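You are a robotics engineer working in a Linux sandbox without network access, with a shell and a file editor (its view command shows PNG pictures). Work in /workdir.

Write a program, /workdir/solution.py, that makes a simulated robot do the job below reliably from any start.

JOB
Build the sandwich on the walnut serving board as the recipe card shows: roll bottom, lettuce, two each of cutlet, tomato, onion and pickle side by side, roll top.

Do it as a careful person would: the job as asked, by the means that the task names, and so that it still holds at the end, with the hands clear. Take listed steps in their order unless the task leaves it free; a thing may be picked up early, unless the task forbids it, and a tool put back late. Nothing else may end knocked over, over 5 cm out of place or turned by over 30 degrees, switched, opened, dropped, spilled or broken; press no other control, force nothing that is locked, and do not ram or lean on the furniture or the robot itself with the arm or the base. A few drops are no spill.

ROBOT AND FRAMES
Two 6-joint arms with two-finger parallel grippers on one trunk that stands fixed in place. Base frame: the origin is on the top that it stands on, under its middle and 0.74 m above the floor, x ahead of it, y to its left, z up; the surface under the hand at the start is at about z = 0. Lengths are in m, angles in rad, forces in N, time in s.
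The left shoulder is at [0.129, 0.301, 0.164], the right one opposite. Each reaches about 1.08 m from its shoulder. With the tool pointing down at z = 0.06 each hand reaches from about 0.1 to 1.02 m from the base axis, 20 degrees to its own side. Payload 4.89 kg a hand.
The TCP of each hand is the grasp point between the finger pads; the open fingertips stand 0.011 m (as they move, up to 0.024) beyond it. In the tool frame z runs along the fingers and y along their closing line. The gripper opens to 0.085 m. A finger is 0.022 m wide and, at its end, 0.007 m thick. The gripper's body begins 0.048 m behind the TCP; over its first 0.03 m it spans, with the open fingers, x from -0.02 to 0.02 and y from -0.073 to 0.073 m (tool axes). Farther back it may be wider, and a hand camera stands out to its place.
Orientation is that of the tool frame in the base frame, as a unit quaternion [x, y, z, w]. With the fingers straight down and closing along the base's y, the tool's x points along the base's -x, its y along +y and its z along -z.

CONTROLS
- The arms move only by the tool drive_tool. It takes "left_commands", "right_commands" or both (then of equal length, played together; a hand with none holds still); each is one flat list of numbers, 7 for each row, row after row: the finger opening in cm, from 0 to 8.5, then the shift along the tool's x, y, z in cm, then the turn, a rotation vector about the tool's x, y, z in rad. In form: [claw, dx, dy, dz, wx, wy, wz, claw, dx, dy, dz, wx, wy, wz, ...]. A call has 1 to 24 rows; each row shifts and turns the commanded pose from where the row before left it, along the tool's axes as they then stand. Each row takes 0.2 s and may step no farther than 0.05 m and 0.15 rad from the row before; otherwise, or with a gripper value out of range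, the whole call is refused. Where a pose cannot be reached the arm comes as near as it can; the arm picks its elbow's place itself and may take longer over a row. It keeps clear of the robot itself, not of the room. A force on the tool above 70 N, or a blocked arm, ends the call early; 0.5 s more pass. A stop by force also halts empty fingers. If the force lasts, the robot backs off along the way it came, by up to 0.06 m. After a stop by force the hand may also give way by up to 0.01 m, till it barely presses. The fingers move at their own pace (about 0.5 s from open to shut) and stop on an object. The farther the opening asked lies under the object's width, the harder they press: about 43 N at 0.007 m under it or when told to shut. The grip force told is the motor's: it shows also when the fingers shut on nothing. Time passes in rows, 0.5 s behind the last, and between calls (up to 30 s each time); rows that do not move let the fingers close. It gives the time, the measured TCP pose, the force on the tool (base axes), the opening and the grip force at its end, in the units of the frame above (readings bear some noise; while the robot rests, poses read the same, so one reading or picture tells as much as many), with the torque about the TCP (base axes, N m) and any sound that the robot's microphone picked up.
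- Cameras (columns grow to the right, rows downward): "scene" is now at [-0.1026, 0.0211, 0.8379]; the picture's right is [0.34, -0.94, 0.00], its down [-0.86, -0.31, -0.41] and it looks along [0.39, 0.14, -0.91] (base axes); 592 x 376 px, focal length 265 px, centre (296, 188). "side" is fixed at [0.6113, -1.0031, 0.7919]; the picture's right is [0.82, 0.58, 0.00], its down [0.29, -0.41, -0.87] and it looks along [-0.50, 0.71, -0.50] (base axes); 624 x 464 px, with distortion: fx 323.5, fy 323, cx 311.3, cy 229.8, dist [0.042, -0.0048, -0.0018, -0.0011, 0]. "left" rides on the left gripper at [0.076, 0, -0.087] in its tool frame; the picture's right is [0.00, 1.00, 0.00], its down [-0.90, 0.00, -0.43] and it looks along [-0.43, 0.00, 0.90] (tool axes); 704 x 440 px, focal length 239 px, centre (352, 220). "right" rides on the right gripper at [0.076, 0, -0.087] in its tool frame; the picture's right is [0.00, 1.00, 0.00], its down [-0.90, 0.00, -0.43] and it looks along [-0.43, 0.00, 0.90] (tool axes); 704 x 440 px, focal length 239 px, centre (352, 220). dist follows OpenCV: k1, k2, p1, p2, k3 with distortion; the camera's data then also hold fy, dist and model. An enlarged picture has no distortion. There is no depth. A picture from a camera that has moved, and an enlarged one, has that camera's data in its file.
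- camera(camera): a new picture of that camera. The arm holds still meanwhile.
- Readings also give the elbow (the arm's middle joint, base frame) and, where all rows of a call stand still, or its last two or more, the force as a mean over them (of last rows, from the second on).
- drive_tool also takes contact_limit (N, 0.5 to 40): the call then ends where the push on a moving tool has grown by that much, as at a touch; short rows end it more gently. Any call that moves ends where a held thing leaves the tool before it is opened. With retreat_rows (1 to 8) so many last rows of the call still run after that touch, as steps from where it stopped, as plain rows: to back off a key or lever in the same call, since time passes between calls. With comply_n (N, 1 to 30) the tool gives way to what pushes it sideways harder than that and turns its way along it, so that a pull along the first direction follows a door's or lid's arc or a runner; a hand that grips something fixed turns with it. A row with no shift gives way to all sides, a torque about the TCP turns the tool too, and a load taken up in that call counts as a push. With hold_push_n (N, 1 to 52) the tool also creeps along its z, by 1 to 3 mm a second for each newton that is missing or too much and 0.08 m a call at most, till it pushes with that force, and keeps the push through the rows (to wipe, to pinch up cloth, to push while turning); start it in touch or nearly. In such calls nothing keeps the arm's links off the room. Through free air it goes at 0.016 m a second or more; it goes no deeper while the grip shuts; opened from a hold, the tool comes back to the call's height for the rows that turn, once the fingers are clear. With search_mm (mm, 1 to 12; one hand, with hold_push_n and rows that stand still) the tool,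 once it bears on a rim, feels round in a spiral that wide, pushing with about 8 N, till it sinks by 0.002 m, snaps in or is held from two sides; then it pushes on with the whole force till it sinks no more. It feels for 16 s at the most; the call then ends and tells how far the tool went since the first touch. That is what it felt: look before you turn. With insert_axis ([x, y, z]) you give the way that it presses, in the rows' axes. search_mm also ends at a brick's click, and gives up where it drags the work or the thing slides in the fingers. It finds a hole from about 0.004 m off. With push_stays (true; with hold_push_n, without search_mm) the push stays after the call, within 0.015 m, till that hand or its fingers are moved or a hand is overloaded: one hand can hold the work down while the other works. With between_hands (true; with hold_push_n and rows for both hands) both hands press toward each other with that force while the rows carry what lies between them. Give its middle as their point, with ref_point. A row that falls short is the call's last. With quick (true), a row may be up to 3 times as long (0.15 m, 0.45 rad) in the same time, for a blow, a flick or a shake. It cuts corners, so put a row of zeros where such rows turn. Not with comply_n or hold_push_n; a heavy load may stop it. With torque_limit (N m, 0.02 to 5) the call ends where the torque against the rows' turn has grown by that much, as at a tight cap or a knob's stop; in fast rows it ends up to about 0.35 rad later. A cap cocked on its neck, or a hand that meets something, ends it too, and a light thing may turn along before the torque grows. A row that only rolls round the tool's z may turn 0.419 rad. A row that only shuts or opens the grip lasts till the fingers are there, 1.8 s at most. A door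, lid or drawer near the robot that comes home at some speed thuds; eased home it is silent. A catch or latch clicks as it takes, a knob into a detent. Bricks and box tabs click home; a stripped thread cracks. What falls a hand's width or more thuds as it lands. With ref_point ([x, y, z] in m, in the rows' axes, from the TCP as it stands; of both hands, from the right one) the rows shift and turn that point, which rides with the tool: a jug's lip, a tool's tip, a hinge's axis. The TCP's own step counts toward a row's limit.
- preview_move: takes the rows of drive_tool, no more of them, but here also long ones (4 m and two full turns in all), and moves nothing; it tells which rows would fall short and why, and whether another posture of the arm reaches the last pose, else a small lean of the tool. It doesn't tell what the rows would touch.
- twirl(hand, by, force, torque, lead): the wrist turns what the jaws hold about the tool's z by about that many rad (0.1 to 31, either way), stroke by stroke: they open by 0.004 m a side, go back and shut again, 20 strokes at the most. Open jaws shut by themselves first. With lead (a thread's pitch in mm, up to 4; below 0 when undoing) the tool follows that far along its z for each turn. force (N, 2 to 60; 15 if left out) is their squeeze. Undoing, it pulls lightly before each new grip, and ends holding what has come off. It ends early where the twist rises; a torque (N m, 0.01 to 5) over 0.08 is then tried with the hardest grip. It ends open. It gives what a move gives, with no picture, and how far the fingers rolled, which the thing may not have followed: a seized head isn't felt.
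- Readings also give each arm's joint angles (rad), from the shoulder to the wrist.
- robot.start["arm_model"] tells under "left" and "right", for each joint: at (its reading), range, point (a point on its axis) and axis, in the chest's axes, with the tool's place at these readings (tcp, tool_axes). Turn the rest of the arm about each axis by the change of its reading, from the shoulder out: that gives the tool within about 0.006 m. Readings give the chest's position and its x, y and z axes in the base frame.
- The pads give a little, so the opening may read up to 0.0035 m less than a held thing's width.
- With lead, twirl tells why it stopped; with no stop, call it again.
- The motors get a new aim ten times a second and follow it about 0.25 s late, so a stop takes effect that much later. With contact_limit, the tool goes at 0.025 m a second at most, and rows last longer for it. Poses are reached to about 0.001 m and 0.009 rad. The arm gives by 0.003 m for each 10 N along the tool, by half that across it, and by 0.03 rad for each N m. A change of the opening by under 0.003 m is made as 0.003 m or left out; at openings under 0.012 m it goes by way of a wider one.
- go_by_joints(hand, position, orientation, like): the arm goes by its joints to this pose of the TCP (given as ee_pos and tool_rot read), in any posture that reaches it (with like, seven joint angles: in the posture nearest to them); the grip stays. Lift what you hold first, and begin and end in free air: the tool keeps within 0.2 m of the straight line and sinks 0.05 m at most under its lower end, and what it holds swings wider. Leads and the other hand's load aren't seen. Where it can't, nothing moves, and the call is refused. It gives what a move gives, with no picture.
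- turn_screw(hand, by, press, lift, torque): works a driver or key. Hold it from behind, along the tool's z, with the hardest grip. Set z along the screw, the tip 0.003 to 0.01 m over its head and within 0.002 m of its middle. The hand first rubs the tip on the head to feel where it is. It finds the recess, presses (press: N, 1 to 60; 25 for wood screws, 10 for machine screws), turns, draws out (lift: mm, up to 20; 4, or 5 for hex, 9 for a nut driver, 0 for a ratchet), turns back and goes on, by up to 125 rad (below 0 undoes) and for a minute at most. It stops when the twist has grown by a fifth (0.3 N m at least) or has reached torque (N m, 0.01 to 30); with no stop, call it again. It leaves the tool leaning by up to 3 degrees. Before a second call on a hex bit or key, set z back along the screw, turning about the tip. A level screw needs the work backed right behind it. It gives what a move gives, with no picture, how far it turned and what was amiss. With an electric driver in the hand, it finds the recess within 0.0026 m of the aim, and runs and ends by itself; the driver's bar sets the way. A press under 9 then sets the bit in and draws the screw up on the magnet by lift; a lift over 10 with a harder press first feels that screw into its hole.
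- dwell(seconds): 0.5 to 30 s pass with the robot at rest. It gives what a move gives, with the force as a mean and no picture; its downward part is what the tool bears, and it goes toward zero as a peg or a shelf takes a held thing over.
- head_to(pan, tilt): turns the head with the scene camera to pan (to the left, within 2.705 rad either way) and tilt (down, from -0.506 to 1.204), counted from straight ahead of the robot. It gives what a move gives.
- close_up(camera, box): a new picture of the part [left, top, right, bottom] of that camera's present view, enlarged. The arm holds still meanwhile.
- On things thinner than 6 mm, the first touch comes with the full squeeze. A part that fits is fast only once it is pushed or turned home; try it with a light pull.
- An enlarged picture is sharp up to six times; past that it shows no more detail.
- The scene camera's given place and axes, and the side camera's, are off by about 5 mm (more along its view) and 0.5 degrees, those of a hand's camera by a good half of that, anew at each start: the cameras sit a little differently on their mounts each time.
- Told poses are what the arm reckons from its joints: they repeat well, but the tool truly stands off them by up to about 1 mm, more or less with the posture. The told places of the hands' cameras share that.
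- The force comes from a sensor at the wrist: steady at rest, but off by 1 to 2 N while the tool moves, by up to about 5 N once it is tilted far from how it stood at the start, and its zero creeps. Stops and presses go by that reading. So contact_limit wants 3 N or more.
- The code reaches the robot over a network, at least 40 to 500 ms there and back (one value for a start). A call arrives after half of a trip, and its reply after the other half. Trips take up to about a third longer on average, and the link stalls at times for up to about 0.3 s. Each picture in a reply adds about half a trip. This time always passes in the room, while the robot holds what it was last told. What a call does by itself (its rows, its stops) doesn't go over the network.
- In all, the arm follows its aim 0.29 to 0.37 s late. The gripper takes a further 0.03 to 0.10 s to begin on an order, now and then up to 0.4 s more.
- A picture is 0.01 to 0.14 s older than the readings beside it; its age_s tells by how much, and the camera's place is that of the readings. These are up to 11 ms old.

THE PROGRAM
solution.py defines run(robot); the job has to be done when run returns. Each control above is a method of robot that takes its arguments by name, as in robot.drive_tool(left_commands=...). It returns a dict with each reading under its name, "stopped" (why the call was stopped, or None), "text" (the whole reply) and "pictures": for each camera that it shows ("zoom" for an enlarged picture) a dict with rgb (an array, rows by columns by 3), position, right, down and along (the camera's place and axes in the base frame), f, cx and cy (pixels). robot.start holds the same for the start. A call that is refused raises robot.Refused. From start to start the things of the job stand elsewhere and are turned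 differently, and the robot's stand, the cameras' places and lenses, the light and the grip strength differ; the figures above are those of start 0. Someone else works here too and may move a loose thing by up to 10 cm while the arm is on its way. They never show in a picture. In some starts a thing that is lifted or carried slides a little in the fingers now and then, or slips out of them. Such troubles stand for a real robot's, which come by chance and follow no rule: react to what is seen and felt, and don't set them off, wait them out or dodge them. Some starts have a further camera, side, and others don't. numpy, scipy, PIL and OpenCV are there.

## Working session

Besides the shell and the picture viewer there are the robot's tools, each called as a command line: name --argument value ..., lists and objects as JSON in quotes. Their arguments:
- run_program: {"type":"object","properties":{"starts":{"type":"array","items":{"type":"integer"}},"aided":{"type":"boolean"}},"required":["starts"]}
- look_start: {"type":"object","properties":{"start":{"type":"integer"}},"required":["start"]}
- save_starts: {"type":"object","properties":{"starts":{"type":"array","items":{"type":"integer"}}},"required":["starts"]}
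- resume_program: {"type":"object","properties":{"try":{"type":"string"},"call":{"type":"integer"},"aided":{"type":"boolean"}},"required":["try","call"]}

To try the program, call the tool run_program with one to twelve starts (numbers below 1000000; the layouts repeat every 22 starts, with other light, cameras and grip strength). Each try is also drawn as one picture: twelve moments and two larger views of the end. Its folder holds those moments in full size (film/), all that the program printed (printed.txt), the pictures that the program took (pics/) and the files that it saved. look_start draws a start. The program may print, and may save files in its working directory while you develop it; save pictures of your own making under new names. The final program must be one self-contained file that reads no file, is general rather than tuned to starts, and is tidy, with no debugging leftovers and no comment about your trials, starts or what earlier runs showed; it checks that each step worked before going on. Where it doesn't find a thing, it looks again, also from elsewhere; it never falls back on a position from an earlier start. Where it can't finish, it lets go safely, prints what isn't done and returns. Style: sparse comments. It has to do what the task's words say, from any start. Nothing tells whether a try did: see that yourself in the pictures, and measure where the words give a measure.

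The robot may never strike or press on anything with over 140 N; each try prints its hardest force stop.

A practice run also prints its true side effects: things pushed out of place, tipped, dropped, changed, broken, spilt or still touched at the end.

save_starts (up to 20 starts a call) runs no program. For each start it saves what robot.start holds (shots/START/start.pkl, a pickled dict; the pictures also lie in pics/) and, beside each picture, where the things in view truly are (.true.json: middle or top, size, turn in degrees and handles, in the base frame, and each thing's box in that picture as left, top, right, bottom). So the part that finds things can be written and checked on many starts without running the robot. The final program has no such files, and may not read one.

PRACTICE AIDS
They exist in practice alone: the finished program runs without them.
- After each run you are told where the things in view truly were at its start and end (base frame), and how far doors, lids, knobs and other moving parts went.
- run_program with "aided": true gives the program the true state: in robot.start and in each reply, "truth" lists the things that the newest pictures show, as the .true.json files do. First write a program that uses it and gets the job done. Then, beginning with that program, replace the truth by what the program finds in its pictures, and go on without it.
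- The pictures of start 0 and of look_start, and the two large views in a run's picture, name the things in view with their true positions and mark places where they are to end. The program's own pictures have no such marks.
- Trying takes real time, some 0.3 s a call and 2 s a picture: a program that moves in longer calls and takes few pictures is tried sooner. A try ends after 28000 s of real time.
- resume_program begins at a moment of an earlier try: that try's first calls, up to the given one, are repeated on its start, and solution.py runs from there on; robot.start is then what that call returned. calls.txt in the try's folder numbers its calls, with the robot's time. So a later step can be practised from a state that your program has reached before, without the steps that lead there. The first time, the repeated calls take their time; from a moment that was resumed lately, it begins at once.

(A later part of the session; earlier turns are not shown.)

View /workdir/dev/m1.png

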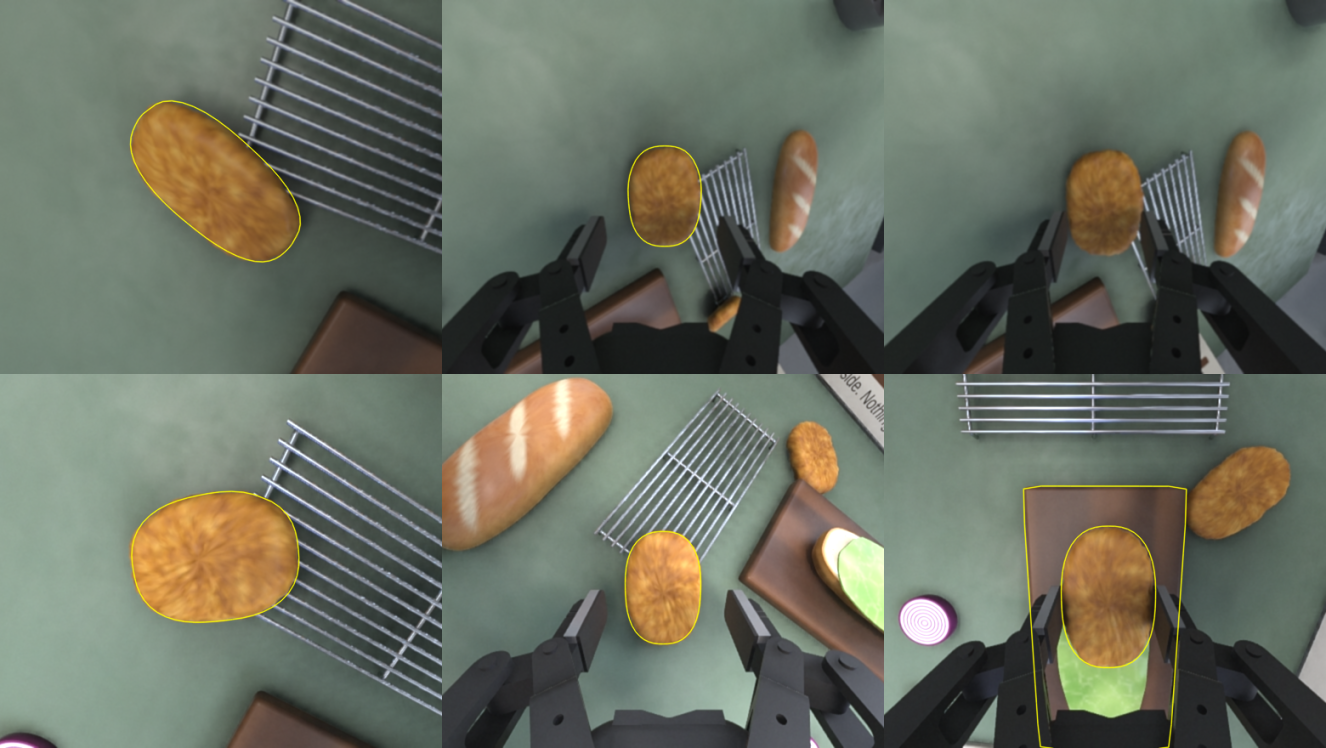

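```bash
cd /workdir && wc -l src/*.py && cat src/a_head.py src/b_kinds.py && head -c 1500 src/b_palette.py
```

```text
  126 src/a_head.py
   51 src/b_kinds.py
   16 src/b_palette.py
  114 src/c_view.py
  234 src/c_vision.py
  135 src/d_arm.py
   43 src/e_grasp.py
  397 src/f_cook.py
 1116 total
"""Builds the cutlet sandwich of the recipe card on the walnut serving board."""
from dataclasses import dataclass, replace
from functools import cached_property
from itertools import chain, product

import cv2
import numpy as np
from scipy import ndimage
from scipy.optimize import least_squares
from scipy.spatial import ConvexHull
from scipy.spatial.transform import Rotation

UP = np.array([0.0, 0.0, 1.0])
DOWN = np.diag([-1.0, 1.0, -1.0])
FULL_OPENING = 0.085
FINGER_HALF_WIDTH = 0.011
FINGER_THICKNESS = 0.007
WRIST_OFFSET = 0.134
WRIST_TO_TCP = 0.242


class Trouble(Exception):
    """A step did not work out."""


def turn(vector):
    return Rotation.from_rotvec(vector).as_matrix()


def turn_of(matrix):
    return Rotation.from_matrix(matrix).as_rotvec()


def yawed(angle):
    return turn(UP * angle)


def wrap(angle, period=2 * np.pi):
    return (angle + period / 2) % period - period / 2


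def lean_of(normal):
    """The shortest turn that takes the vertical to this direction."""
    axis = np.cross(UP, normal)
    size = np.linalg.norm(axis)
    return axis * (np.arctan2(size, normal[2]) / size if size > 1e-9 else 0.0)


def apart(a, b):
    """Level distance of two points."""
    return np.linalg.norm(np.asarray(a)[:2] - np.asarray(b)[:2])


def box(xs, ys, zs):
    return np.array([[x, y, z] for x in xs for y in ys for z in zs], float)


def fingertip(opening):
    """How far the fingertips stand beyond the TCP."""
    return np.sqrt(0.05715 ** 2 - (0.0376 - (FULL_OPENING - opening) / 2) ** 2) - 0.0325


def tip_corners(opening):
    ys = [side * (opening / 2 + out) for side in (-1, 1) for out in (0, FINGER_THICKNESS)]
    return box((-FINGER_HALF_WIDTH, FINGER_HALF_WIDTH), ys, [fingertip(opening)])


def hand_parts(opening):
    """Corner points of the gripper's convex parts in the tool frame."""
    def slab(half_x, ys, z):
        return box((-half_x, half_x), ys, [z])

    tip, gap = fingertip(opening), opening / 2
    finger = [slab(0.011, (gap, gap + 0.008), tip), slab(0.011, (gap, gap + 0.016), tip - 0.012),
              slab(0.012, (gap, gap + 0.020), tip - 0.040)]
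    links = [slab(0.020, (gap + 0.002, gap + 0.028), tip - 0.044), slab(0.020, (0.006, 0.066), -0.080)]
    palm = [slab(0.032, (-0.040, 0.040), -0.059), slab(0.036, (-0.040, 0.040), -0.085)]
    return [np.vstack(part) * [1, side, 1] for part in (finger, links) for side in (1, -1)] + [np.vstack(palm)]


def hand_bulk(opening):
    """Points on the hand behind its fingers: knuckles, body, camera and wrist."""
    knuckle = opening / 2 + 0.026
    return np.vstack([box((-0.02, 0.02), (-knuckle, knuckle), [fingertip(opening) - 0.042]),
                      box((-0.02, 0.02), (-0.073, -0.035, 0, 0.035, 0.073), (-0.048, -0.078)),
                      box((0.05, 0.10), (-0.025, 0.025), (-0.078, -0.12)),
                      box((-0.04, 0.04), (-0.04, 0.04), (-0.12, -0.18, -0.24))])


@dataclass(frozen=True, eq=False)
class Pose:
    p: np.ndarray
    R: np.ndarray

    def __matmul__(self, other):
        return Pose(self.p + self.R @ other.p, self.R @ other.R)

    def inverse(self):
        return Pose(-self.R.T @ self.p, self.R.T)

    def apply(self, points):
        return np.asarray(points) @ self.R.T + self.p

    def shifted(self, by):
        return Pose(self.p + by, self.R)

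    def at_height(self, z):
        return Pose(np.array([self.p[0], self.p[1], z]), self.R)

    @property
    def yaw(self):
        return np.arctan2(self.R[1, 0], self.R[0, 0])

    @property
    def tilt(self):
        return np.arccos(min(1.0, abs(self.R[2, 2])))


def level(x, y, z, yaw=0.0):
    return Pose(np.array([x, y, z], float), yawed(yaw))


def hand_down(x, y, z, yaw=0.0):
    return Pose(np.array([x, y, z], float), yawed(yaw) @ DOWN)


@dataclass(frozen=True, eq=False)
class Kind:
    """Size, shape, look and handling of one sort of thing. Its x is its long axis, its origin its middle."""
    name: str
    length: float
    width: float
    height: float
    squareness: float       # exponent of the superellipse that is its outline
    profile: tuple          # (share of the height from the middle, inset) of that outline
    looks: dict             # how much each colour of the palette speaks for it
    squeeze: float = 0.0    # how far under its width the fingers close
    hold: float = 0.0       # the least grip force that counts as a hold
    tips: float = 0.002     # height of the gripping fingertips over its underside
    play: float = 0.005     # how far from its place it may lie
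    sag: float = 0.0        # how far its ends hang down when it is held by its middle

    @property
    def is_round(self):
        return self.length == self.width

    def outline(self, inset=0.0, count=48):
        angle = np.linspace(0, 2 * np.pi, count, endpoint=False)
        rim = np.column_stack([np.cos(angle), np.sin(angle)])
        rim /= np.linalg.norm(rim, self.squareness, axis=1, keepdims=True)
        return rim * [self.length / 2 - inset, self.width / 2 - inset]

    @cached_property
    def surface(self):
        rings = [(self.outline(inset), share * self.height) for share, inset in self.profile]
        return np.vstack([np.column_stack([ring, np.full(len(ring), z)]) for ring, z in rings])


SLAB = ((-0.5, 0.0), (0.5, 0.0))
BOARD = Kind("serving board", 0.250, 0.130, 0.016, 40, ((-0.45, 0.0), (0.4, 0.0)), {"walnut": 1, "crust": 0.5})
ROLL_BOTTOM = Kind("roll bottom", 0.180, 0.058, 0.020, 2.8, ((-0.5, 0.006), (-0.1, 0.0), (0.45, 0.0)),
                   {"crumb": 1, "white": 0.6, "crust": 0.4}, squeeze=0.010, hold=1.5, play=0.012, sag=0.015)
LETTUCE = Kind("lettuce leaf", 0.145, 0.073, 0.0015, 2.6, ((0.0, 0.0),),
               {"lettuce": 1, "pickle": 0.3}, squeeze=0.014, tips=-0.009, play=0.009, sag=0.015)
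CUTLET = Kind("cutlet", 0.085, 0.055, 0.016, 2.5, ((-0.5, 0.005), (-0.2, 0.0), (0.2, 0.0), (0.5, 0.005)),
              {"cutlet": 1, "crust": 0.3}, squeeze=0.003, hold=1.5, play=0.006)
TOMATO = Kind("tomato slice", 0.052, 0.052, 0.009, 2, SLAB, {"tomato": 1}, squeeze=0.006, hold=1.0, tips=0.0015)
ONION = Kind("onion slice", 0.048, 0.048, 0.009, 2, SLAB, {"onion": 1}, squeeze=0.0035, hold=1.0, tips=0.0015)
PICKLE = Kind("pickle chip", 0.036, 0.036, 0.009, 2, SLAB, {"pickle": 1}, squeeze=0.0045, hold=1.0, tips=0.0015)
ROLL_TOP = Kind("roll top", 0.180, 0.058, 0.026, 2.8, ((-0.5, 0.0), (-0.1, 0.001), (0.25, 0.007), (0.5, 0.020)),
                {"crust": 1, "crumb": 0.5, "cutlet": 0.5}, squeeze=0.012, hold=1.5, play=0.007, sag=0.010)
FOODS = (ROLL_BOTTOM, ROLL_TOP, LETTUCE, CUTLET, TOMATO, ONION, PICKLE)

SINGLE, PAIR = (0.0,), (-0.0445, 0.0445)
RECIPE = ((ROLL_BOTTOM, SINGLE), (LETTUCE, SINGLE), (CUTLET, PAIR), (TOMATO, PAIR), (ONION, PAIR), (PICKLE, PAIR),
          (ROLL_TOP, SINGLE))

TINT_SPREAD = np.array([0.075, 0.04, 0.15], np.float32)
PALETTE = {
    "table": [(77, 90, 81), (96, 112, 101), (111, 127, 113), (118, 137, 126)],
    "white": [(142, 139, 135), (171, 172, 169), (217, 220, 218)],
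    "other": [(27, 29, 29), (60, 62, 64), (85, 88, 91), (84, 104, 125), (122, 126, 132)],
    "walnut": [(45, 37, 30), (102, 76, 63), (105, 86, 79)],
    "crumb": [(101, 82, 51), (176, 161, 138), (205, 193, 168)],
    "crust": [(110, 82, 51), (150, 104, 69), (161, 119, 87)],
    "cutlet": [(91, 75, 52), (144, 99, 48), (171, 123, 69)],
    "lettuce": [(138, 170, 105), (142, 178, 102), (164, 196, 130)],
    "tomato": [(153, 52, 34), (199, 81, 58), (181, 88, 74), (196, 129, 122)],
    "onion": [(72, 43, 66), (77, 69, 75), (169, 147, 167), (214, 195, 213)],
    "pickle": [(51, 62, 35), (140, 149, 73), (138, 145, 114), (164, 166, 102)],
}
```

```bash
cd /workdir && cat src/c_view.py src/c_vision.py
```

```text
TABLE_COLOUR = np.array([99.0, 114.0, 103.0], np.float32)


def sample(image, pixels, outside=np.nan):
    flat = pixels.reshape(-1, 2)
    return ndimage.map_coordinates(image, flat.T[::-1], order=1, cval=outside).reshape(pixels.shape[:-1])


def tints(rgb):
    """Warmth, greenness and brightness of colours."""
    r, g, b = np.moveaxis(np.log(np.asarray(rgb, np.float32) + 12), -1, 0)
    return np.stack([r - b, g - (r + b) / 2, (r + g + b) / 3], axis=-1)


def table_gain(rgb):
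    """The factors that bring the table's green to its standard colour, or None where it doesn't show."""
    pixels = cv2.blur(rgb, (3, 3))[::3, ::3].reshape(-1, 3)
    tint = tints(pixels)[:, :2]
    middle = tints(TABLE_COLOUR)[:2]
    for spread in ((0.2, 0.05), (0.15, 0.04), (0.12, 0.03)):
        near = np.linalg.norm((tint - middle) / spread, axis=1) < 1
        if near.sum() < 500:
            return None
        middle = np.median(tint[near], axis=0)
    return (TABLE_COLOUR / np.median(pixels[near], axis=0)).astype(np.float32)


def told_place(picture):
    axes = np.column_stack([picture["right"], picture["down"], picture["along"]])
    return Pose(np.array(picture["position"]), Rotation.from_matrix(axes).as_matrix())


class View:
    """A hand camera's picture. seat: the camera's told place on the tool; mount: how far it sits off that."""

    def __init__(self, picture, seat, mount, opening, gain):
        self.tool = told_place(picture) @ seat.inverse()
        self.camera = told_place(picture) @ Pose(mount, np.eye(3))
        self.opening = opening
        self.f = picture["f"]
        self.centre = np.array([picture["cx"], picture["cy"]]) - 0.5
        self.rgb = cv2.GaussianBlur(picture["rgb"].astype(np.float32), (0, 0), 0.7) * gain
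        self.grey = self.rgb.mean(axis=2)
        self.hidden = self.covered(self.tool.apply(part) for part in hand_parts(opening))

    @cached_property
    def colours(self):
        """How well each pixel matches each colour of the palette."""
        tint = np.moveaxis(tints(self.rgb) / TINT_SPREAD, -1, 0).copy()
        likeness = {name: sum((1 + ((tint - swatch[:, None, None]) ** 2).sum(axis=0) / 8) ** -6
                              for swatch in tints(swatches) / TINT_SPREAD) for name, swatches in PALETTE.items()}
        total = sum(likeness.values())
        return {name: value / total for name, value in likeness.items()}

    def pixels(self, local):
        return self.f * local[..., :2] / np.maximum(local[..., 2:], 1e-3) + self.centre

    def project(self, points):
        return self.pixels(self.camera.inverse().apply(points))

    def scale(self, point):
        """Pixels for each metre at this point."""
        return self.f / max(self.camera.inverse().apply(point)[2], 0.02)

    def covered(self, bodies):
        """The pixels that convex bodies cover, each given by its points."""
        mask = np.zeros(self.grey.shape, np.uint8)
        for body in bodies:
            local = self.camera.inverse().apply(body)
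            if local[:, 2].max() > 0.01:
                cv2.fillConvexPoly(mask, cv2.convexHull(np.clip(self.pixels(local), -2e4, 2e4).astype(np.int32)), 1)
        return ndimage.binary_dilation(mask, iterations=2)

    def share(self, looks, gain=1.0, without=()):
        image = sum(min(1.0, gain * weight) * self.colours[name] for name, weight in looks.items())
        return np.where(self.hidden | self.covered(without), np.nan, image)


def mount_error(view):
    """How far the camera sits off the view's place for it, from the edges of the dark finger pads."""
    tip = fingertip(view.opening)
    points, outward = [], []
    for y in (-view.opening / 2, view.opening / 2):
        for z in np.linspace(tip - 0.030, tip - 0.006, 12):
            points += [[-FINGER_HALF_WIDTH, y, z], [FINGER_HALF_WIDTH, y, z]]
            outward += [[-1, 0, 0], [1, 0, 0]]
        for x in np.linspace(-0.006, 0.006, 10):
            points.append([x, y, tip])
            outward.append([0, 0, 1])
    tool = view.camera.inverse() @ view.tool
    local = tool.apply(points)

    def drift(direction):
        return view.pixels(local + 1e-3 * np.array(direction) @ tool.R.T) - view.pixels(local)

    normal = drift(np.cross(outward, [0, 1, 0]))[:, ::-1] * [1, -1]
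    normal *= (np.sign((drift(outward) * normal).sum(axis=1)) / np.linalg.norm(normal, axis=1))[:, None]
    grey = view.grey
    pad = np.percentile(grey[-60:], 25)
    best = np.zeros(3)
    for step, reach, gap in ((0.0015, 11, 2.5), (0.0005, 4, 1.2), (0.00015, 4, 0.8)):
        shifts = best + step * (np.indices([2 * reach + 1] * 3).reshape(3, -1).T - reach)
        edge = view.pixels(local - shifts[:, None])
        outer, inner = sample(grey, edge + gap * normal, pad), sample(grey, edge - gap * normal, pad)
        if gap > 2:
            score = np.clip((outer - inner) / (inner + 5), -0.3, 0.6) - 0.2 * np.clip(inner / pad - 1.5, 0, 2)
        else:
            edge = view.pixels(local - best)
            contrast = sample(grey, edge + 3 * normal, pad) - sample(grey, edge - 3 * normal, pad)
            score = (outer - inner) / np.maximum(contrast, 15)
        best = shifts[score.mean(axis=1).argmax()]
    return best


@dataclass(frozen=True, eq=False)
class Piece:
    kind: Kind
    pose: Pose
    score: float = 0.0

    def covers(self, point, margin=0.0):
        local = self.pose.inverse().apply(point)[..., :2] / (np.array([self.kind.length, self.kind.width]) / 2 + margin)
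        return np.linalg.norm(local, self.kind.squareness, axis=-1) < 1

    @property
    def points(self):
        return self.pose.apply(self.kind.surface)

    def miss(self, other):
        """How far its middle or its ends lie from the other's."""
        swing = 0.0 if self.kind.is_round else wrap(self.pose.yaw - other.pose.yaw, np.pi) * self.kind.length / 2
        x, y, _ = other.pose.inverse().apply(self.pose.p)
        return np.hypot(x, abs(y) + 0.7 * abs(swing))


class Card:
    """The recipe card: a wedge whose foot is the y axis of its pose and that leans back along x."""
    HALF_WIDTH, HEIGHT, DEPTH, LEAN = 0.21, 0.265, 0.193, 0.53

    def __init__(self, pose):
        self.pose = pose
        self.points = pose.apply([[x, y, z] for y in (-self.HALF_WIDTH - 0.015, self.HALF_WIDTH + 0.015) for x, z in (
            (0, 0), (self.DEPTH, 0), (self.DEPTH, self.HEIGHT + 0.01), (self.LEAN * self.HEIGHT, self.HEIGHT + 0.01))])

    def gap(self, points):
        x, y, z = self.pose.inverse().apply(points).T
        face = (self.LEAN * z - x) / np.hypot(1, self.LEAN)
        return np.max([face, np.abs(y) - self.HALF_WIDTH - 0.01, z - self.HEIGHT - 0.01], axis=0).min()


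class Plan:
    """A grid on a level plane, to see pictures as from straight above."""

    def __init__(self, low, high, cell):
        self.cell = cell
        self.xy = np.stack(np.meshgrid(*(np.arange(a, b, cell) for a, b in zip(low, high)), indexing="ij"), axis=-1)

    @classmethod
    def round_about(cls, point, radius):
        return cls(point[:2] - radius, point[:2] + radius, radius / 55)

    def at(self, z):
        return np.dstack([self.xy, np.full(self.xy.shape[:2], z)])

    def stencil(self, radius):
        steps = np.arange(-np.ceil(radius / self.cell), np.ceil(radius / self.cell) + 1) * self.cell
        return np.stack(np.meshgrid(steps, steps, [0.0], indexing="ij"), axis=-1)[:, :, 0]


def stencil_mean(drawing, stencil, least_seen):
    """The drawing's mean under the stencil at each place; what is unseen beyond a share counts as 0."""
    weights = (stencil / stencil.sum()).astype(np.float32)
    total, seen = (cv2.filter2D(image.astype(np.float32), -1, weights, borderType=cv2.BORDER_CONSTANT)
                   for image in (np.nan_to_num(drawing), np.isfinite(drawing)))
    return total / np.maximum(seen, least_seen)


TABLE = Plan((-0.12, -0.82), (0.76, 0.88), 0.004)


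def find_card(views):
    """The card's foot is a straight edge of its width with the table before and beside it."""
    def fused(looks):
        drawings = np.array([sample(view.share(looks), view.project(TABLE.at(0.0))) for view in views])
        seen = np.isfinite(drawings).sum(axis=0)
        return np.where(seen > 0, np.nansum(drawings, axis=0) / np.maximum(seen, 1), np.nan)

    paper, green = fused({"white": 1, "other": 0.8}), fused({"table": 1})
    stencil = TABLE.stencil(Card.HALF_WIDTH + 0.04)
    best, card = 1.5, None
    for yaw in np.radians(np.arange(-40, 40.1, 1.0)):
        x, y, _ = np.moveaxis(stencil @ yawed(yaw), -1, 0)
        along, behind, before = np.abs(y) < Card.HALF_WIDTH, (x > 0) & (x < 0.016), (x < 0) & (x > -0.016)
        beside = behind & ~along & (np.abs(y) < Card.HALF_WIDTH + 0.03)
        score = (stencil_mean(paper, along & behind, 0.8) + stencil_mean(green, along & before, 0.8)
                 + 0.3 * stencil_mean(green, beside, 0.5))
        at = np.unravel_index(score.argmax(), score.shape)
        if score[at] > best:
            best, card = score[at], Card(level(*TABLE.xy[at], 0.0, yaw))
    return card


def spot(view, kind, z, plan, without=()):
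    """Rough places at this height where the picture shows this kind's colour and shape, the best first."""
    places = plan.at(z)
    drawing = sample(view.share(kind.looks, without=without), view.project(places))
    stencil = plan.stencil(np.hypot(kind.length, kind.width) / 2 + 0.02)
    yaws = np.linspace(0, np.pi, 1 if kind.is_round else 24, endpoint=False)
    scores = []
    for yaw in yaws:
        shape = Piece(kind, level(0, 0, 0, yaw))
        ring = shape.covers(stencil, 0.016) & ~shape.covers(stencil, 0.005)
        inside = stencil_mean(drawing, shape.covers(stencil, -0.002), 0.4 if kind is BOARD else 0.85)
        scores.append(inside - stencil_mean(drawing, ring, 0.3))
    score, turned = np.max(scores, axis=0), np.argmax(scores, axis=0)
    found = []
    while score.max() > 0.4 and len(found) < 4:
        at = np.unravel_index(score.argmax(), score.shape)
        found.append(Piece(kind, level(*places[at], yaws[turned[at]]), score[at]))
        score[found[-1].covers(places, 0.4 * kind.width)] = 0
    return found


def is_its_colour(piece, views):
    """Whether the piece looks more like its kind than like any other food of a similar size."""
    def likeness(kind):
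        shares = np.concatenate([view.share(kind.looks)[view.covered([piece.points])] for view in views])
        return np.nansum(shares) / max(np.isfinite(shares).sum(), 1)

    rivals = [kind for kind in FOODS if kind is not piece.kind and 0.75 < kind.length / piece.kind.length < 1.35]
    return likeness(piece.kind) > max([0.3] + [likeness(kind) for kind in rivals])


def outline_edges(view, image, piece, reach):
    """Points of the piece's outline, their pixels and normals, and how many pixels out its edge is seen."""
    surface = piece.kind.surface
    pixels = view.project(piece.points)
    ring = ConvexHull(pixels).vertices
    ring = np.append(ring, ring[0])
    sides = np.diff(pixels[ring], axis=0)
    marks = np.concatenate([[0], np.cumsum(np.linalg.norm(np.diff(surface[ring], axis=0), axis=1))])
    at = (np.arange(96) + 0.5) / 96 * marks[-1]
    points = np.column_stack([np.interp(at, marks, column) for column in surface[ring].T])
    normals = sides[np.searchsorted(marks, at) - 1][:, ::-1] * [1, -1]
    normals /= np.linalg.norm(normals, axis=1, keepdims=True)
    middle = view.project(piece.pose.apply(points))
    reach = max(3.0, reach * view.scale(piece.pose.p))
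    steps = np.arange(-reach - 3, reach + 3.01, 0.25)
    profile = sample(image, middle[:, None] + steps[:, None] * normals[:, None])
    kernel = -np.arange(-12, 13) * np.exp(-np.arange(-12, 13) ** 2 / 60)
    drop = np.nan_to_num(ndimage.correlate1d(profile, kernel / kernel[:12].sum(), axis=1)[:, 12:-12])
    visible = np.isfinite(profile[:, np.abs(steps) <= 3]).all(axis=1)
    steps = steps[12:-12]
    best = (drop * (1 - 0.4 * (steps / reach) ** 2)).argmax(axis=1)
    offsets = np.where(drop[np.arange(len(best)), best] > 0.25, steps[best], np.nan)
    return points[visible], middle[visible], normals[visible], offsets[visible]


def nudge(pose, by):
    return pose @ Pose(np.array(by[:3], float), turn(by[3:6]))


def fit_outline(piece, views, freedom, without=(), reaches=(0.012, 0.006, 0.003, 0.002)):
    """Fits the piece's outline to the pictures. freedom: how far it may shift and turn in its own axes."""
    images = [view.share(piece.kind.looks, 2.0, without) for view in views]
    start, freedom, change = piece.pose, np.append(freedom, 0.001), np.zeros(7)

    def misses(change):
        pose = nudge(start, change * freedom)
        return change[6] * freedom[6] + np.concatenate([
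            (((view.project(pose.apply(points)) - middle) * normals).sum(axis=1) - offsets) / view.scale(start.p)
            for view, (points, middle, normals, offsets) in zip(views, edges)])

    def cost(change):
        miss = np.nan_to_num(misses(change)) / (reach / 4)
        return np.append(np.sign(miss) * np.sqrt(np.log1p(miss ** 2)), 0.7 * change)

    for reach in reaches:
        edges = [outline_edges(view, image, piece, reach) for view, image in zip(views, images)]
        change = least_squares(cost, change, max_nfev=15).x
        piece = replace(piece, pose=nudge(start, change * freedom))
    miss = np.abs(misses(change))
    return replace(piece, score=(miss < 0.002).sum() / max(len(miss), 20 * len(views)))


def fit_face(piece, views):
    """Height and tilt of the piece's top face, from where its pattern lies in two pictures."""
    kind = piece.kind
    half = np.array([kind.length, kind.width]) / 2
    face = Plan(-half, half, kind.width / 70).at(kind.height / 2).reshape(-1, 3)
    face = face[Piece(kind, level(0, 0, 0)).covers(face, -0.002 - kind.profile[-1][1])]
    across = np.cross(views[1].camera.p - views[0].camera.p, UP)
    across /= np.linalg.norm(across)
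    top = Pose(UP * kind.height / 2, np.eye(3))

    def moved(change):
        return nudge(piece.pose @ top, [0, 0, change[0] * 0.001, change[1] * 0.03, change[2] * 0.03, 0]) @ top.inverse()

    def pattern(view, blur):
        image, blur = np.log(view.grey + 5), max(0.6, blur * view.scale(piece.pose.p))
        return np.tanh(8 * (cv2.GaussianBlur(image, (0, 0), blur) - cv2.GaussianBlur(image, (0, 0), 3 * blur))) * ~view.hidden

    def difference(change):
        points = moved(change).apply(face)
        a, b = (sample(image, view.project(points + across * side * change[3] * 0.0002), 0.0)
                for view, image, side in zip(views, patterns, (1, -1)))
        return a / max(np.linalg.norm(a), 1e-6) - b / max(np.linalg.norm(b), 1e-6)

    starts = [np.array([0, a, b, 0.0]) for a in range(-6, 7, 3) for b in range(-6, 7, 3)]
    for blur in (0.0012, 0.0004):
        patterns = [pattern(view, blur) for view in views]
        change = min(starts, key=lambda guess: np.linalg.norm(difference(guess)))
        starts = [least_squares(lambda guess: np.append(difference(guess), 0.003 * guess), change, max_nfev=20).x]
    return replace(piece, pose=moved(starts[0]))


def triangulate(views, points):
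    """The point nearest to the lines from each camera through its point."""
    rays = [(point - view.camera.p) / np.linalg.norm(point - view.camera.p) for view, point in zip(views, points)]
    across = [np.eye(3) - np.outer(ray, ray) for ray in rays]
    return np.linalg.solve(sum(across), sum(matrix @ view.camera.p for matrix, view in zip(across, views)))


def settled(piece):
    """The piece without the small tilts and heights that only come from measuring."""
    kind, pose = piece.kind, piece.pose
    flat = pose.tilt < 0.1 or kind is LETTUCE
    if kind is BOARD or pose.p[2] - kind.height / 2 < (0.0035 if flat else 0.0025):
        return replace(piece, pose=level(*pose.p[:2], kind.height / 2, pose.yaw))
    return replace(piece, pose=level(*pose.p, pose.yaw)) if flat else piece


def measure(guess, views, without=()):
    """The exact pose of the piece near the guess, from two pictures, or None if it isn't there."""
    kind = guess.kind
    plan = Plan.round_about(guess.pose.p, kind.length / 2 + 0.06)
    found = [spot(view, kind, guess.pose.p[2], plan, without) for view in views]
    if not all(found):
        return None
    found = [min(pieces, key=lambda piece: apart(piece.pose.p, guess.pose.p)) for pieces in found]
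    middle = triangulate(views, [piece.pose.p for piece in found])
    piece = Piece(kind, Pose(middle, found[0].pose.R))
    piece = fit_outline(piece, views, [0.02, 0.02, 0.02, 0.3, 0.3, 0.0 if kind.is_round else 0.3], without)
    if piece.score < 0.5 or not -0.005 < piece.pose.p[2] < 0.12 or not is_its_colour(piece, views):
        return None
    return settled(piece if kind in (BOARD, LETTUCE) else fit_face(piece, views))
```

```bash
cd /workdir && cat src/d_arm.py src/e_grasp.py
```

```text
class Arm:
    """One arm with its gripper and its camera."""

    def __init__(self, robot, side):
        self.robot, self.side = robot, side
        self.sign = 1 if side == "left" else -1
        self.base = np.array(robot.start["arm_model"][side]["point"][0][:2])
        self.opening = FULL_OPENING
        self.read(robot.start)
        self.seat = self.pose.inverse() @ told_place(robot.start["pictures"][side])
        self.mount_errors = []
        self.gain = np.ones(3, np.float32)
        self.load = None

    def read(self, reply):
        side = self.side
        self.pose = Pose(np.array(reply[side + "_ee_pos"]), Rotation.from_quat(reply[side + "_tool_rot"]).as_matrix())
        self.width = reply[side + "_gripper_width"]
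        self.grip_force = reply[side + "_grasp_force"]

    def look(self, focus=None):
        """A picture, enlarged round the piece in focus if that is small."""
        picture = self.robot.camera(camera=self.side)["pictures"][self.side]
        gain = table_gain(picture["rgb"])
        self.gain = self.gain if gain is None else gain
        if self.opening == FULL_OPENING and len(self.mount_errors) < 9:
            self.mount_errors.append(mount_error(View(picture, self.seat, np.zeros(3), self.width, self.gain)))
        setting = (self.seat, np.median(self.mount_errors, axis=0), self.width, self.gain)
        view = View(picture, *setting)
        if focus is None:
            return view
        size = np.array(view.grey.shape[::-1])
        half = size / size[1] * (focus.kind.length / 2 + 0.045) * view.scale(focus.pose.p)
        if half[1] > 0.35 * size[1]:
            return view
        middle = np.clip(view.project(focus.pose.p), half, size - half)
        reply = self.robot.close_up(camera=self.side, box=[float(edge) for edge in (*(middle - half), *(middle + half))])
        return View(reply["pictures"]["zoom"], *setting)

    def wrist_place(self, pose):
        return (pose.p - WRIST_TO_TCP * pose.R[:, 2])[:2] - self.base

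    def attitude(self, pose):
        """The hand's yaw, unwound to lie within half a turn of the arm's heading, and its lean in that frame."""
        dx, dy = self.wrist_place(pose)
        heading = np.arctan2(dy, dx) + self.sign * np.arcsin(min(1.0, WRIST_OFFSET / np.hypot(dx, dy)))
        lean = lean_of(-pose.R[:, 2])
        yaw = heading + wrap(Pose(pose.p, turn(-lean) @ pose.R @ DOWN).yaw - heading)
        return yaw, yawed(-yaw) @ lean, yaw - heading

    def strain(self, pose):
        """How awkward the pose is for the arm; infinite where it is surely out of reach."""
        radius, twist = np.linalg.norm(self.wrist_place(pose)), abs(self.attitude(pose)[2])
        if not 0.23 < radius < 0.93 or twist > 2.85:
            return np.inf
        return 0.1 * twist + 15 * max(0.0, 0.28 - radius) + 8 * max(0.0, radius - 0.86)

    def sweep(self, start, end, floor):
        """Poses from start to end that go round the arm's base, no lower than floor(xy)."""
        def outside(xy):
            return self.base + (xy - self.base) * max(1.0, keep_out / np.linalg.norm(xy - self.base))

        (yaw0, lean0, _), (yaw1, lean1, _) = self.attitude(start), self.attitude(end)
        keep_out = 0.33 if apart(start.p, end.p) > 0.12 or abs(yaw1 - yaw0) > 0.3 else 0.0
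        first, last = outside(start.p[:2]), outside(end.p[:2])
        count = int(np.clip(max(apart(first, last) / 0.06, abs(yaw1 - yaw0) / 0.5), 1, 7))
        poses = [start.at_height(max(start.p[2], floor(start.p[:2])))]
        for s in np.linspace(0, 1, count + 1):
            xy = outside((1 - s) * first + s * last)
            z = max((1 - s) * start.p[2] + s * end.p[2], floor(xy))
            poses.append(Pose(np.array([*xy, z]), yawed((1 - s) * yaw0 + s * yaw1) @ turn((1 - s) * lean0 + s * lean1) @ DOWN))
        return poses + [end.at_height(max(end.p[2], floor(end.p[:2]))), end]

    def commands(self, poses):
        rows, last = [], self.pose
        for pose in poses:
            step = last.inverse() @ pose
            rows += [self.opening * 100, *(step.p * 100), *turn_of(step.R)]
            last = pose
        return {self.side + "_commands": [float(value) for value in rows]}

    def reaches(self, poses):
        try:
            reply = self.robot.preview_move(**self.commands(poses))
        except self.robot.Refused:
            return False
        return "fall short" not in reply["text"]

    def rows(self, poses, speed):
        """The way through the poses in even steps, eased in and out."""
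        poses = [self.pose] + list(poses)
        steps = [a.inverse() @ b for a, b in zip(poses, poses[1:])]
        costs = [max(np.linalg.norm(s.p) / (0.2 * speed), np.linalg.norm(turn_of(s.R)) / 0.13, 1e-6) for s in steps]
        marks = np.concatenate([[0], np.cumsum(costs)])
        pace = np.ones(int(np.ceil(marks[-1])) + 1)
        pace[[0, -1]] = 0.5
        rows = []
        for mark in np.cumsum(pace) / pace.sum() * marks[-1]:
            i = min(np.searchsorted(marks, mark), len(steps)) - 1
            s = (mark - marks[i]) / costs[i]
            rows.append(poses[i] @ Pose(steps[i].p * s, turn(turn_of(steps[i].R) * s)))
        return rows

    def follow(self, poses, speed=0.2, **options):
        """Drives through the poses. Returns why it stopped early, or None."""
        rows, lags = self.rows(poses, speed) + [poses[-1]], 0
        while rows:
            size = int(np.ceil(len(rows) / np.ceil(len(rows) / 24)))
            reply = self.robot.drive_tool(**self.commands(rows[:size]), **options)
            self.read(reply)
            if reply["stopped"]:
                return reply["stopped"]
            behind = self.pose.inverse() @ rows[size - 1]
            if np.linalg.norm(behind.p) < 0.004 and np.linalg.norm(turn_of(behind.R)) < 0.02:
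                rows = rows[size:]
                continue
            lags += 1
            if lags > 2:
                return "the arm fell short"
            passed = int(np.argmin([np.linalg.norm(row.p - self.pose.p) + 0.1 * np.linalg.norm(row.R - self.pose.R)
                                    for row in rows[:size]]))
            rows = self.rows(rows[passed:], speed)
        return None

    def feel_down(self, goal):
        """Creeps to the goal. Returns how far from it something was touched, or None."""
        if self.follow([goal], 0.008, contact_limit=3.0):
            return np.linalg.norm(self.pose.p - goal.p)
        return None

    def set_opening(self, opening):
        self.opening = min(opening, FULL_OPENING)
        self.read(self.robot.drive_tool(**self.commands([self.pose])))


PITCHES = np.radians([0, 8, -8, 16, -16, 24, -24, 32, -32])
COLOUR_HEIGHTS = {"white": 0.006, "other": 0.013, "walnut": 0.016, "crumb": 0.020, "crust": 0.026, "cutlet": 0.029,
                  "lettuce": 0.020, "tomato": 0.015, "onion": 0.015, "pickle": 0.015}


@dataclass(frozen=True, eq=False)
class Grasp:
    pose: Pose
    opening: float
    cost: float


def clutter(frame, half_width, opening, views):
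    """The share of the room for the open fingers, beside a piece's underside, that higher things seem to take up."""
    out = np.linspace(half_width + 0.004, opening / 2 + FINGER_THICKNESS + 0.006, 6)
    shares = []
    for side in (-1, 1):
        points = frame.apply(box(np.linspace(-0.014, 0.014, 8), side * out, [0.004]))
        higher = {name: 1.0 for name, height in COLOUR_HEIGHTS.items() if height > points[:, 2].mean() - 0.0015}
        shares.append(min(sum(sample(view.colours[name], view.project(points), 0.0).mean() for name in higher) for view in views))
    return max(shares)


def grasps(piece, views):
    """Ways to take the piece across its width, with the hand pitched or not."""
    kind = piece.kind
    closed = kind.width - kind.squeeze
    for spin in np.linspace(0, 2 * np.pi, 24 if kind.is_round else 2, endpoint=False):
        frame = piece.pose @ level(0, 0, -kind.height / 2, spin)
        openings = [min(kind.width + spare, FULL_OPENING) for spare in (0.016, 0.009)]
        crowding, opening = min((4 * clutter(frame, kind.width / 2, opening, views) + extra, opening)
                                for opening, extra in zip(openings, (0.0, 0.5)))
        for pitch in PITCHES:
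            slope, depth = max(np.tan(abs(pitch)), 1e-6), 0.35 * kind.height
            pad_middle = (min(depth / slope, 2 * FINGER_HALF_WIDTH / np.cos(pitch) - depth * slope) - depth * slope) / 2
            tip = [-np.sign(pitch) * (FINGER_HALF_WIDTH * np.cos(pitch) - pad_middle), 0,
                   kind.tips + FINGER_HALF_WIDTH * abs(np.sin(pitch))]
            pose = frame @ Pose(np.array(tip), turn([0, pitch, 0]) @ DOWN) @ level(0, 0, -fingertip(closed))
            lowest = pose.apply(np.vstack([tip_corners(opening), tip_corners(closed)]))[:, 2].min()
            lift = max(0.0, 0.001 - lowest) / frame.R[2, 2]
            yield Grasp(pose.shifted(frame.R[:, 2] * lift), opening, crowding + 150 * lift + 3 * abs(pitch))
```

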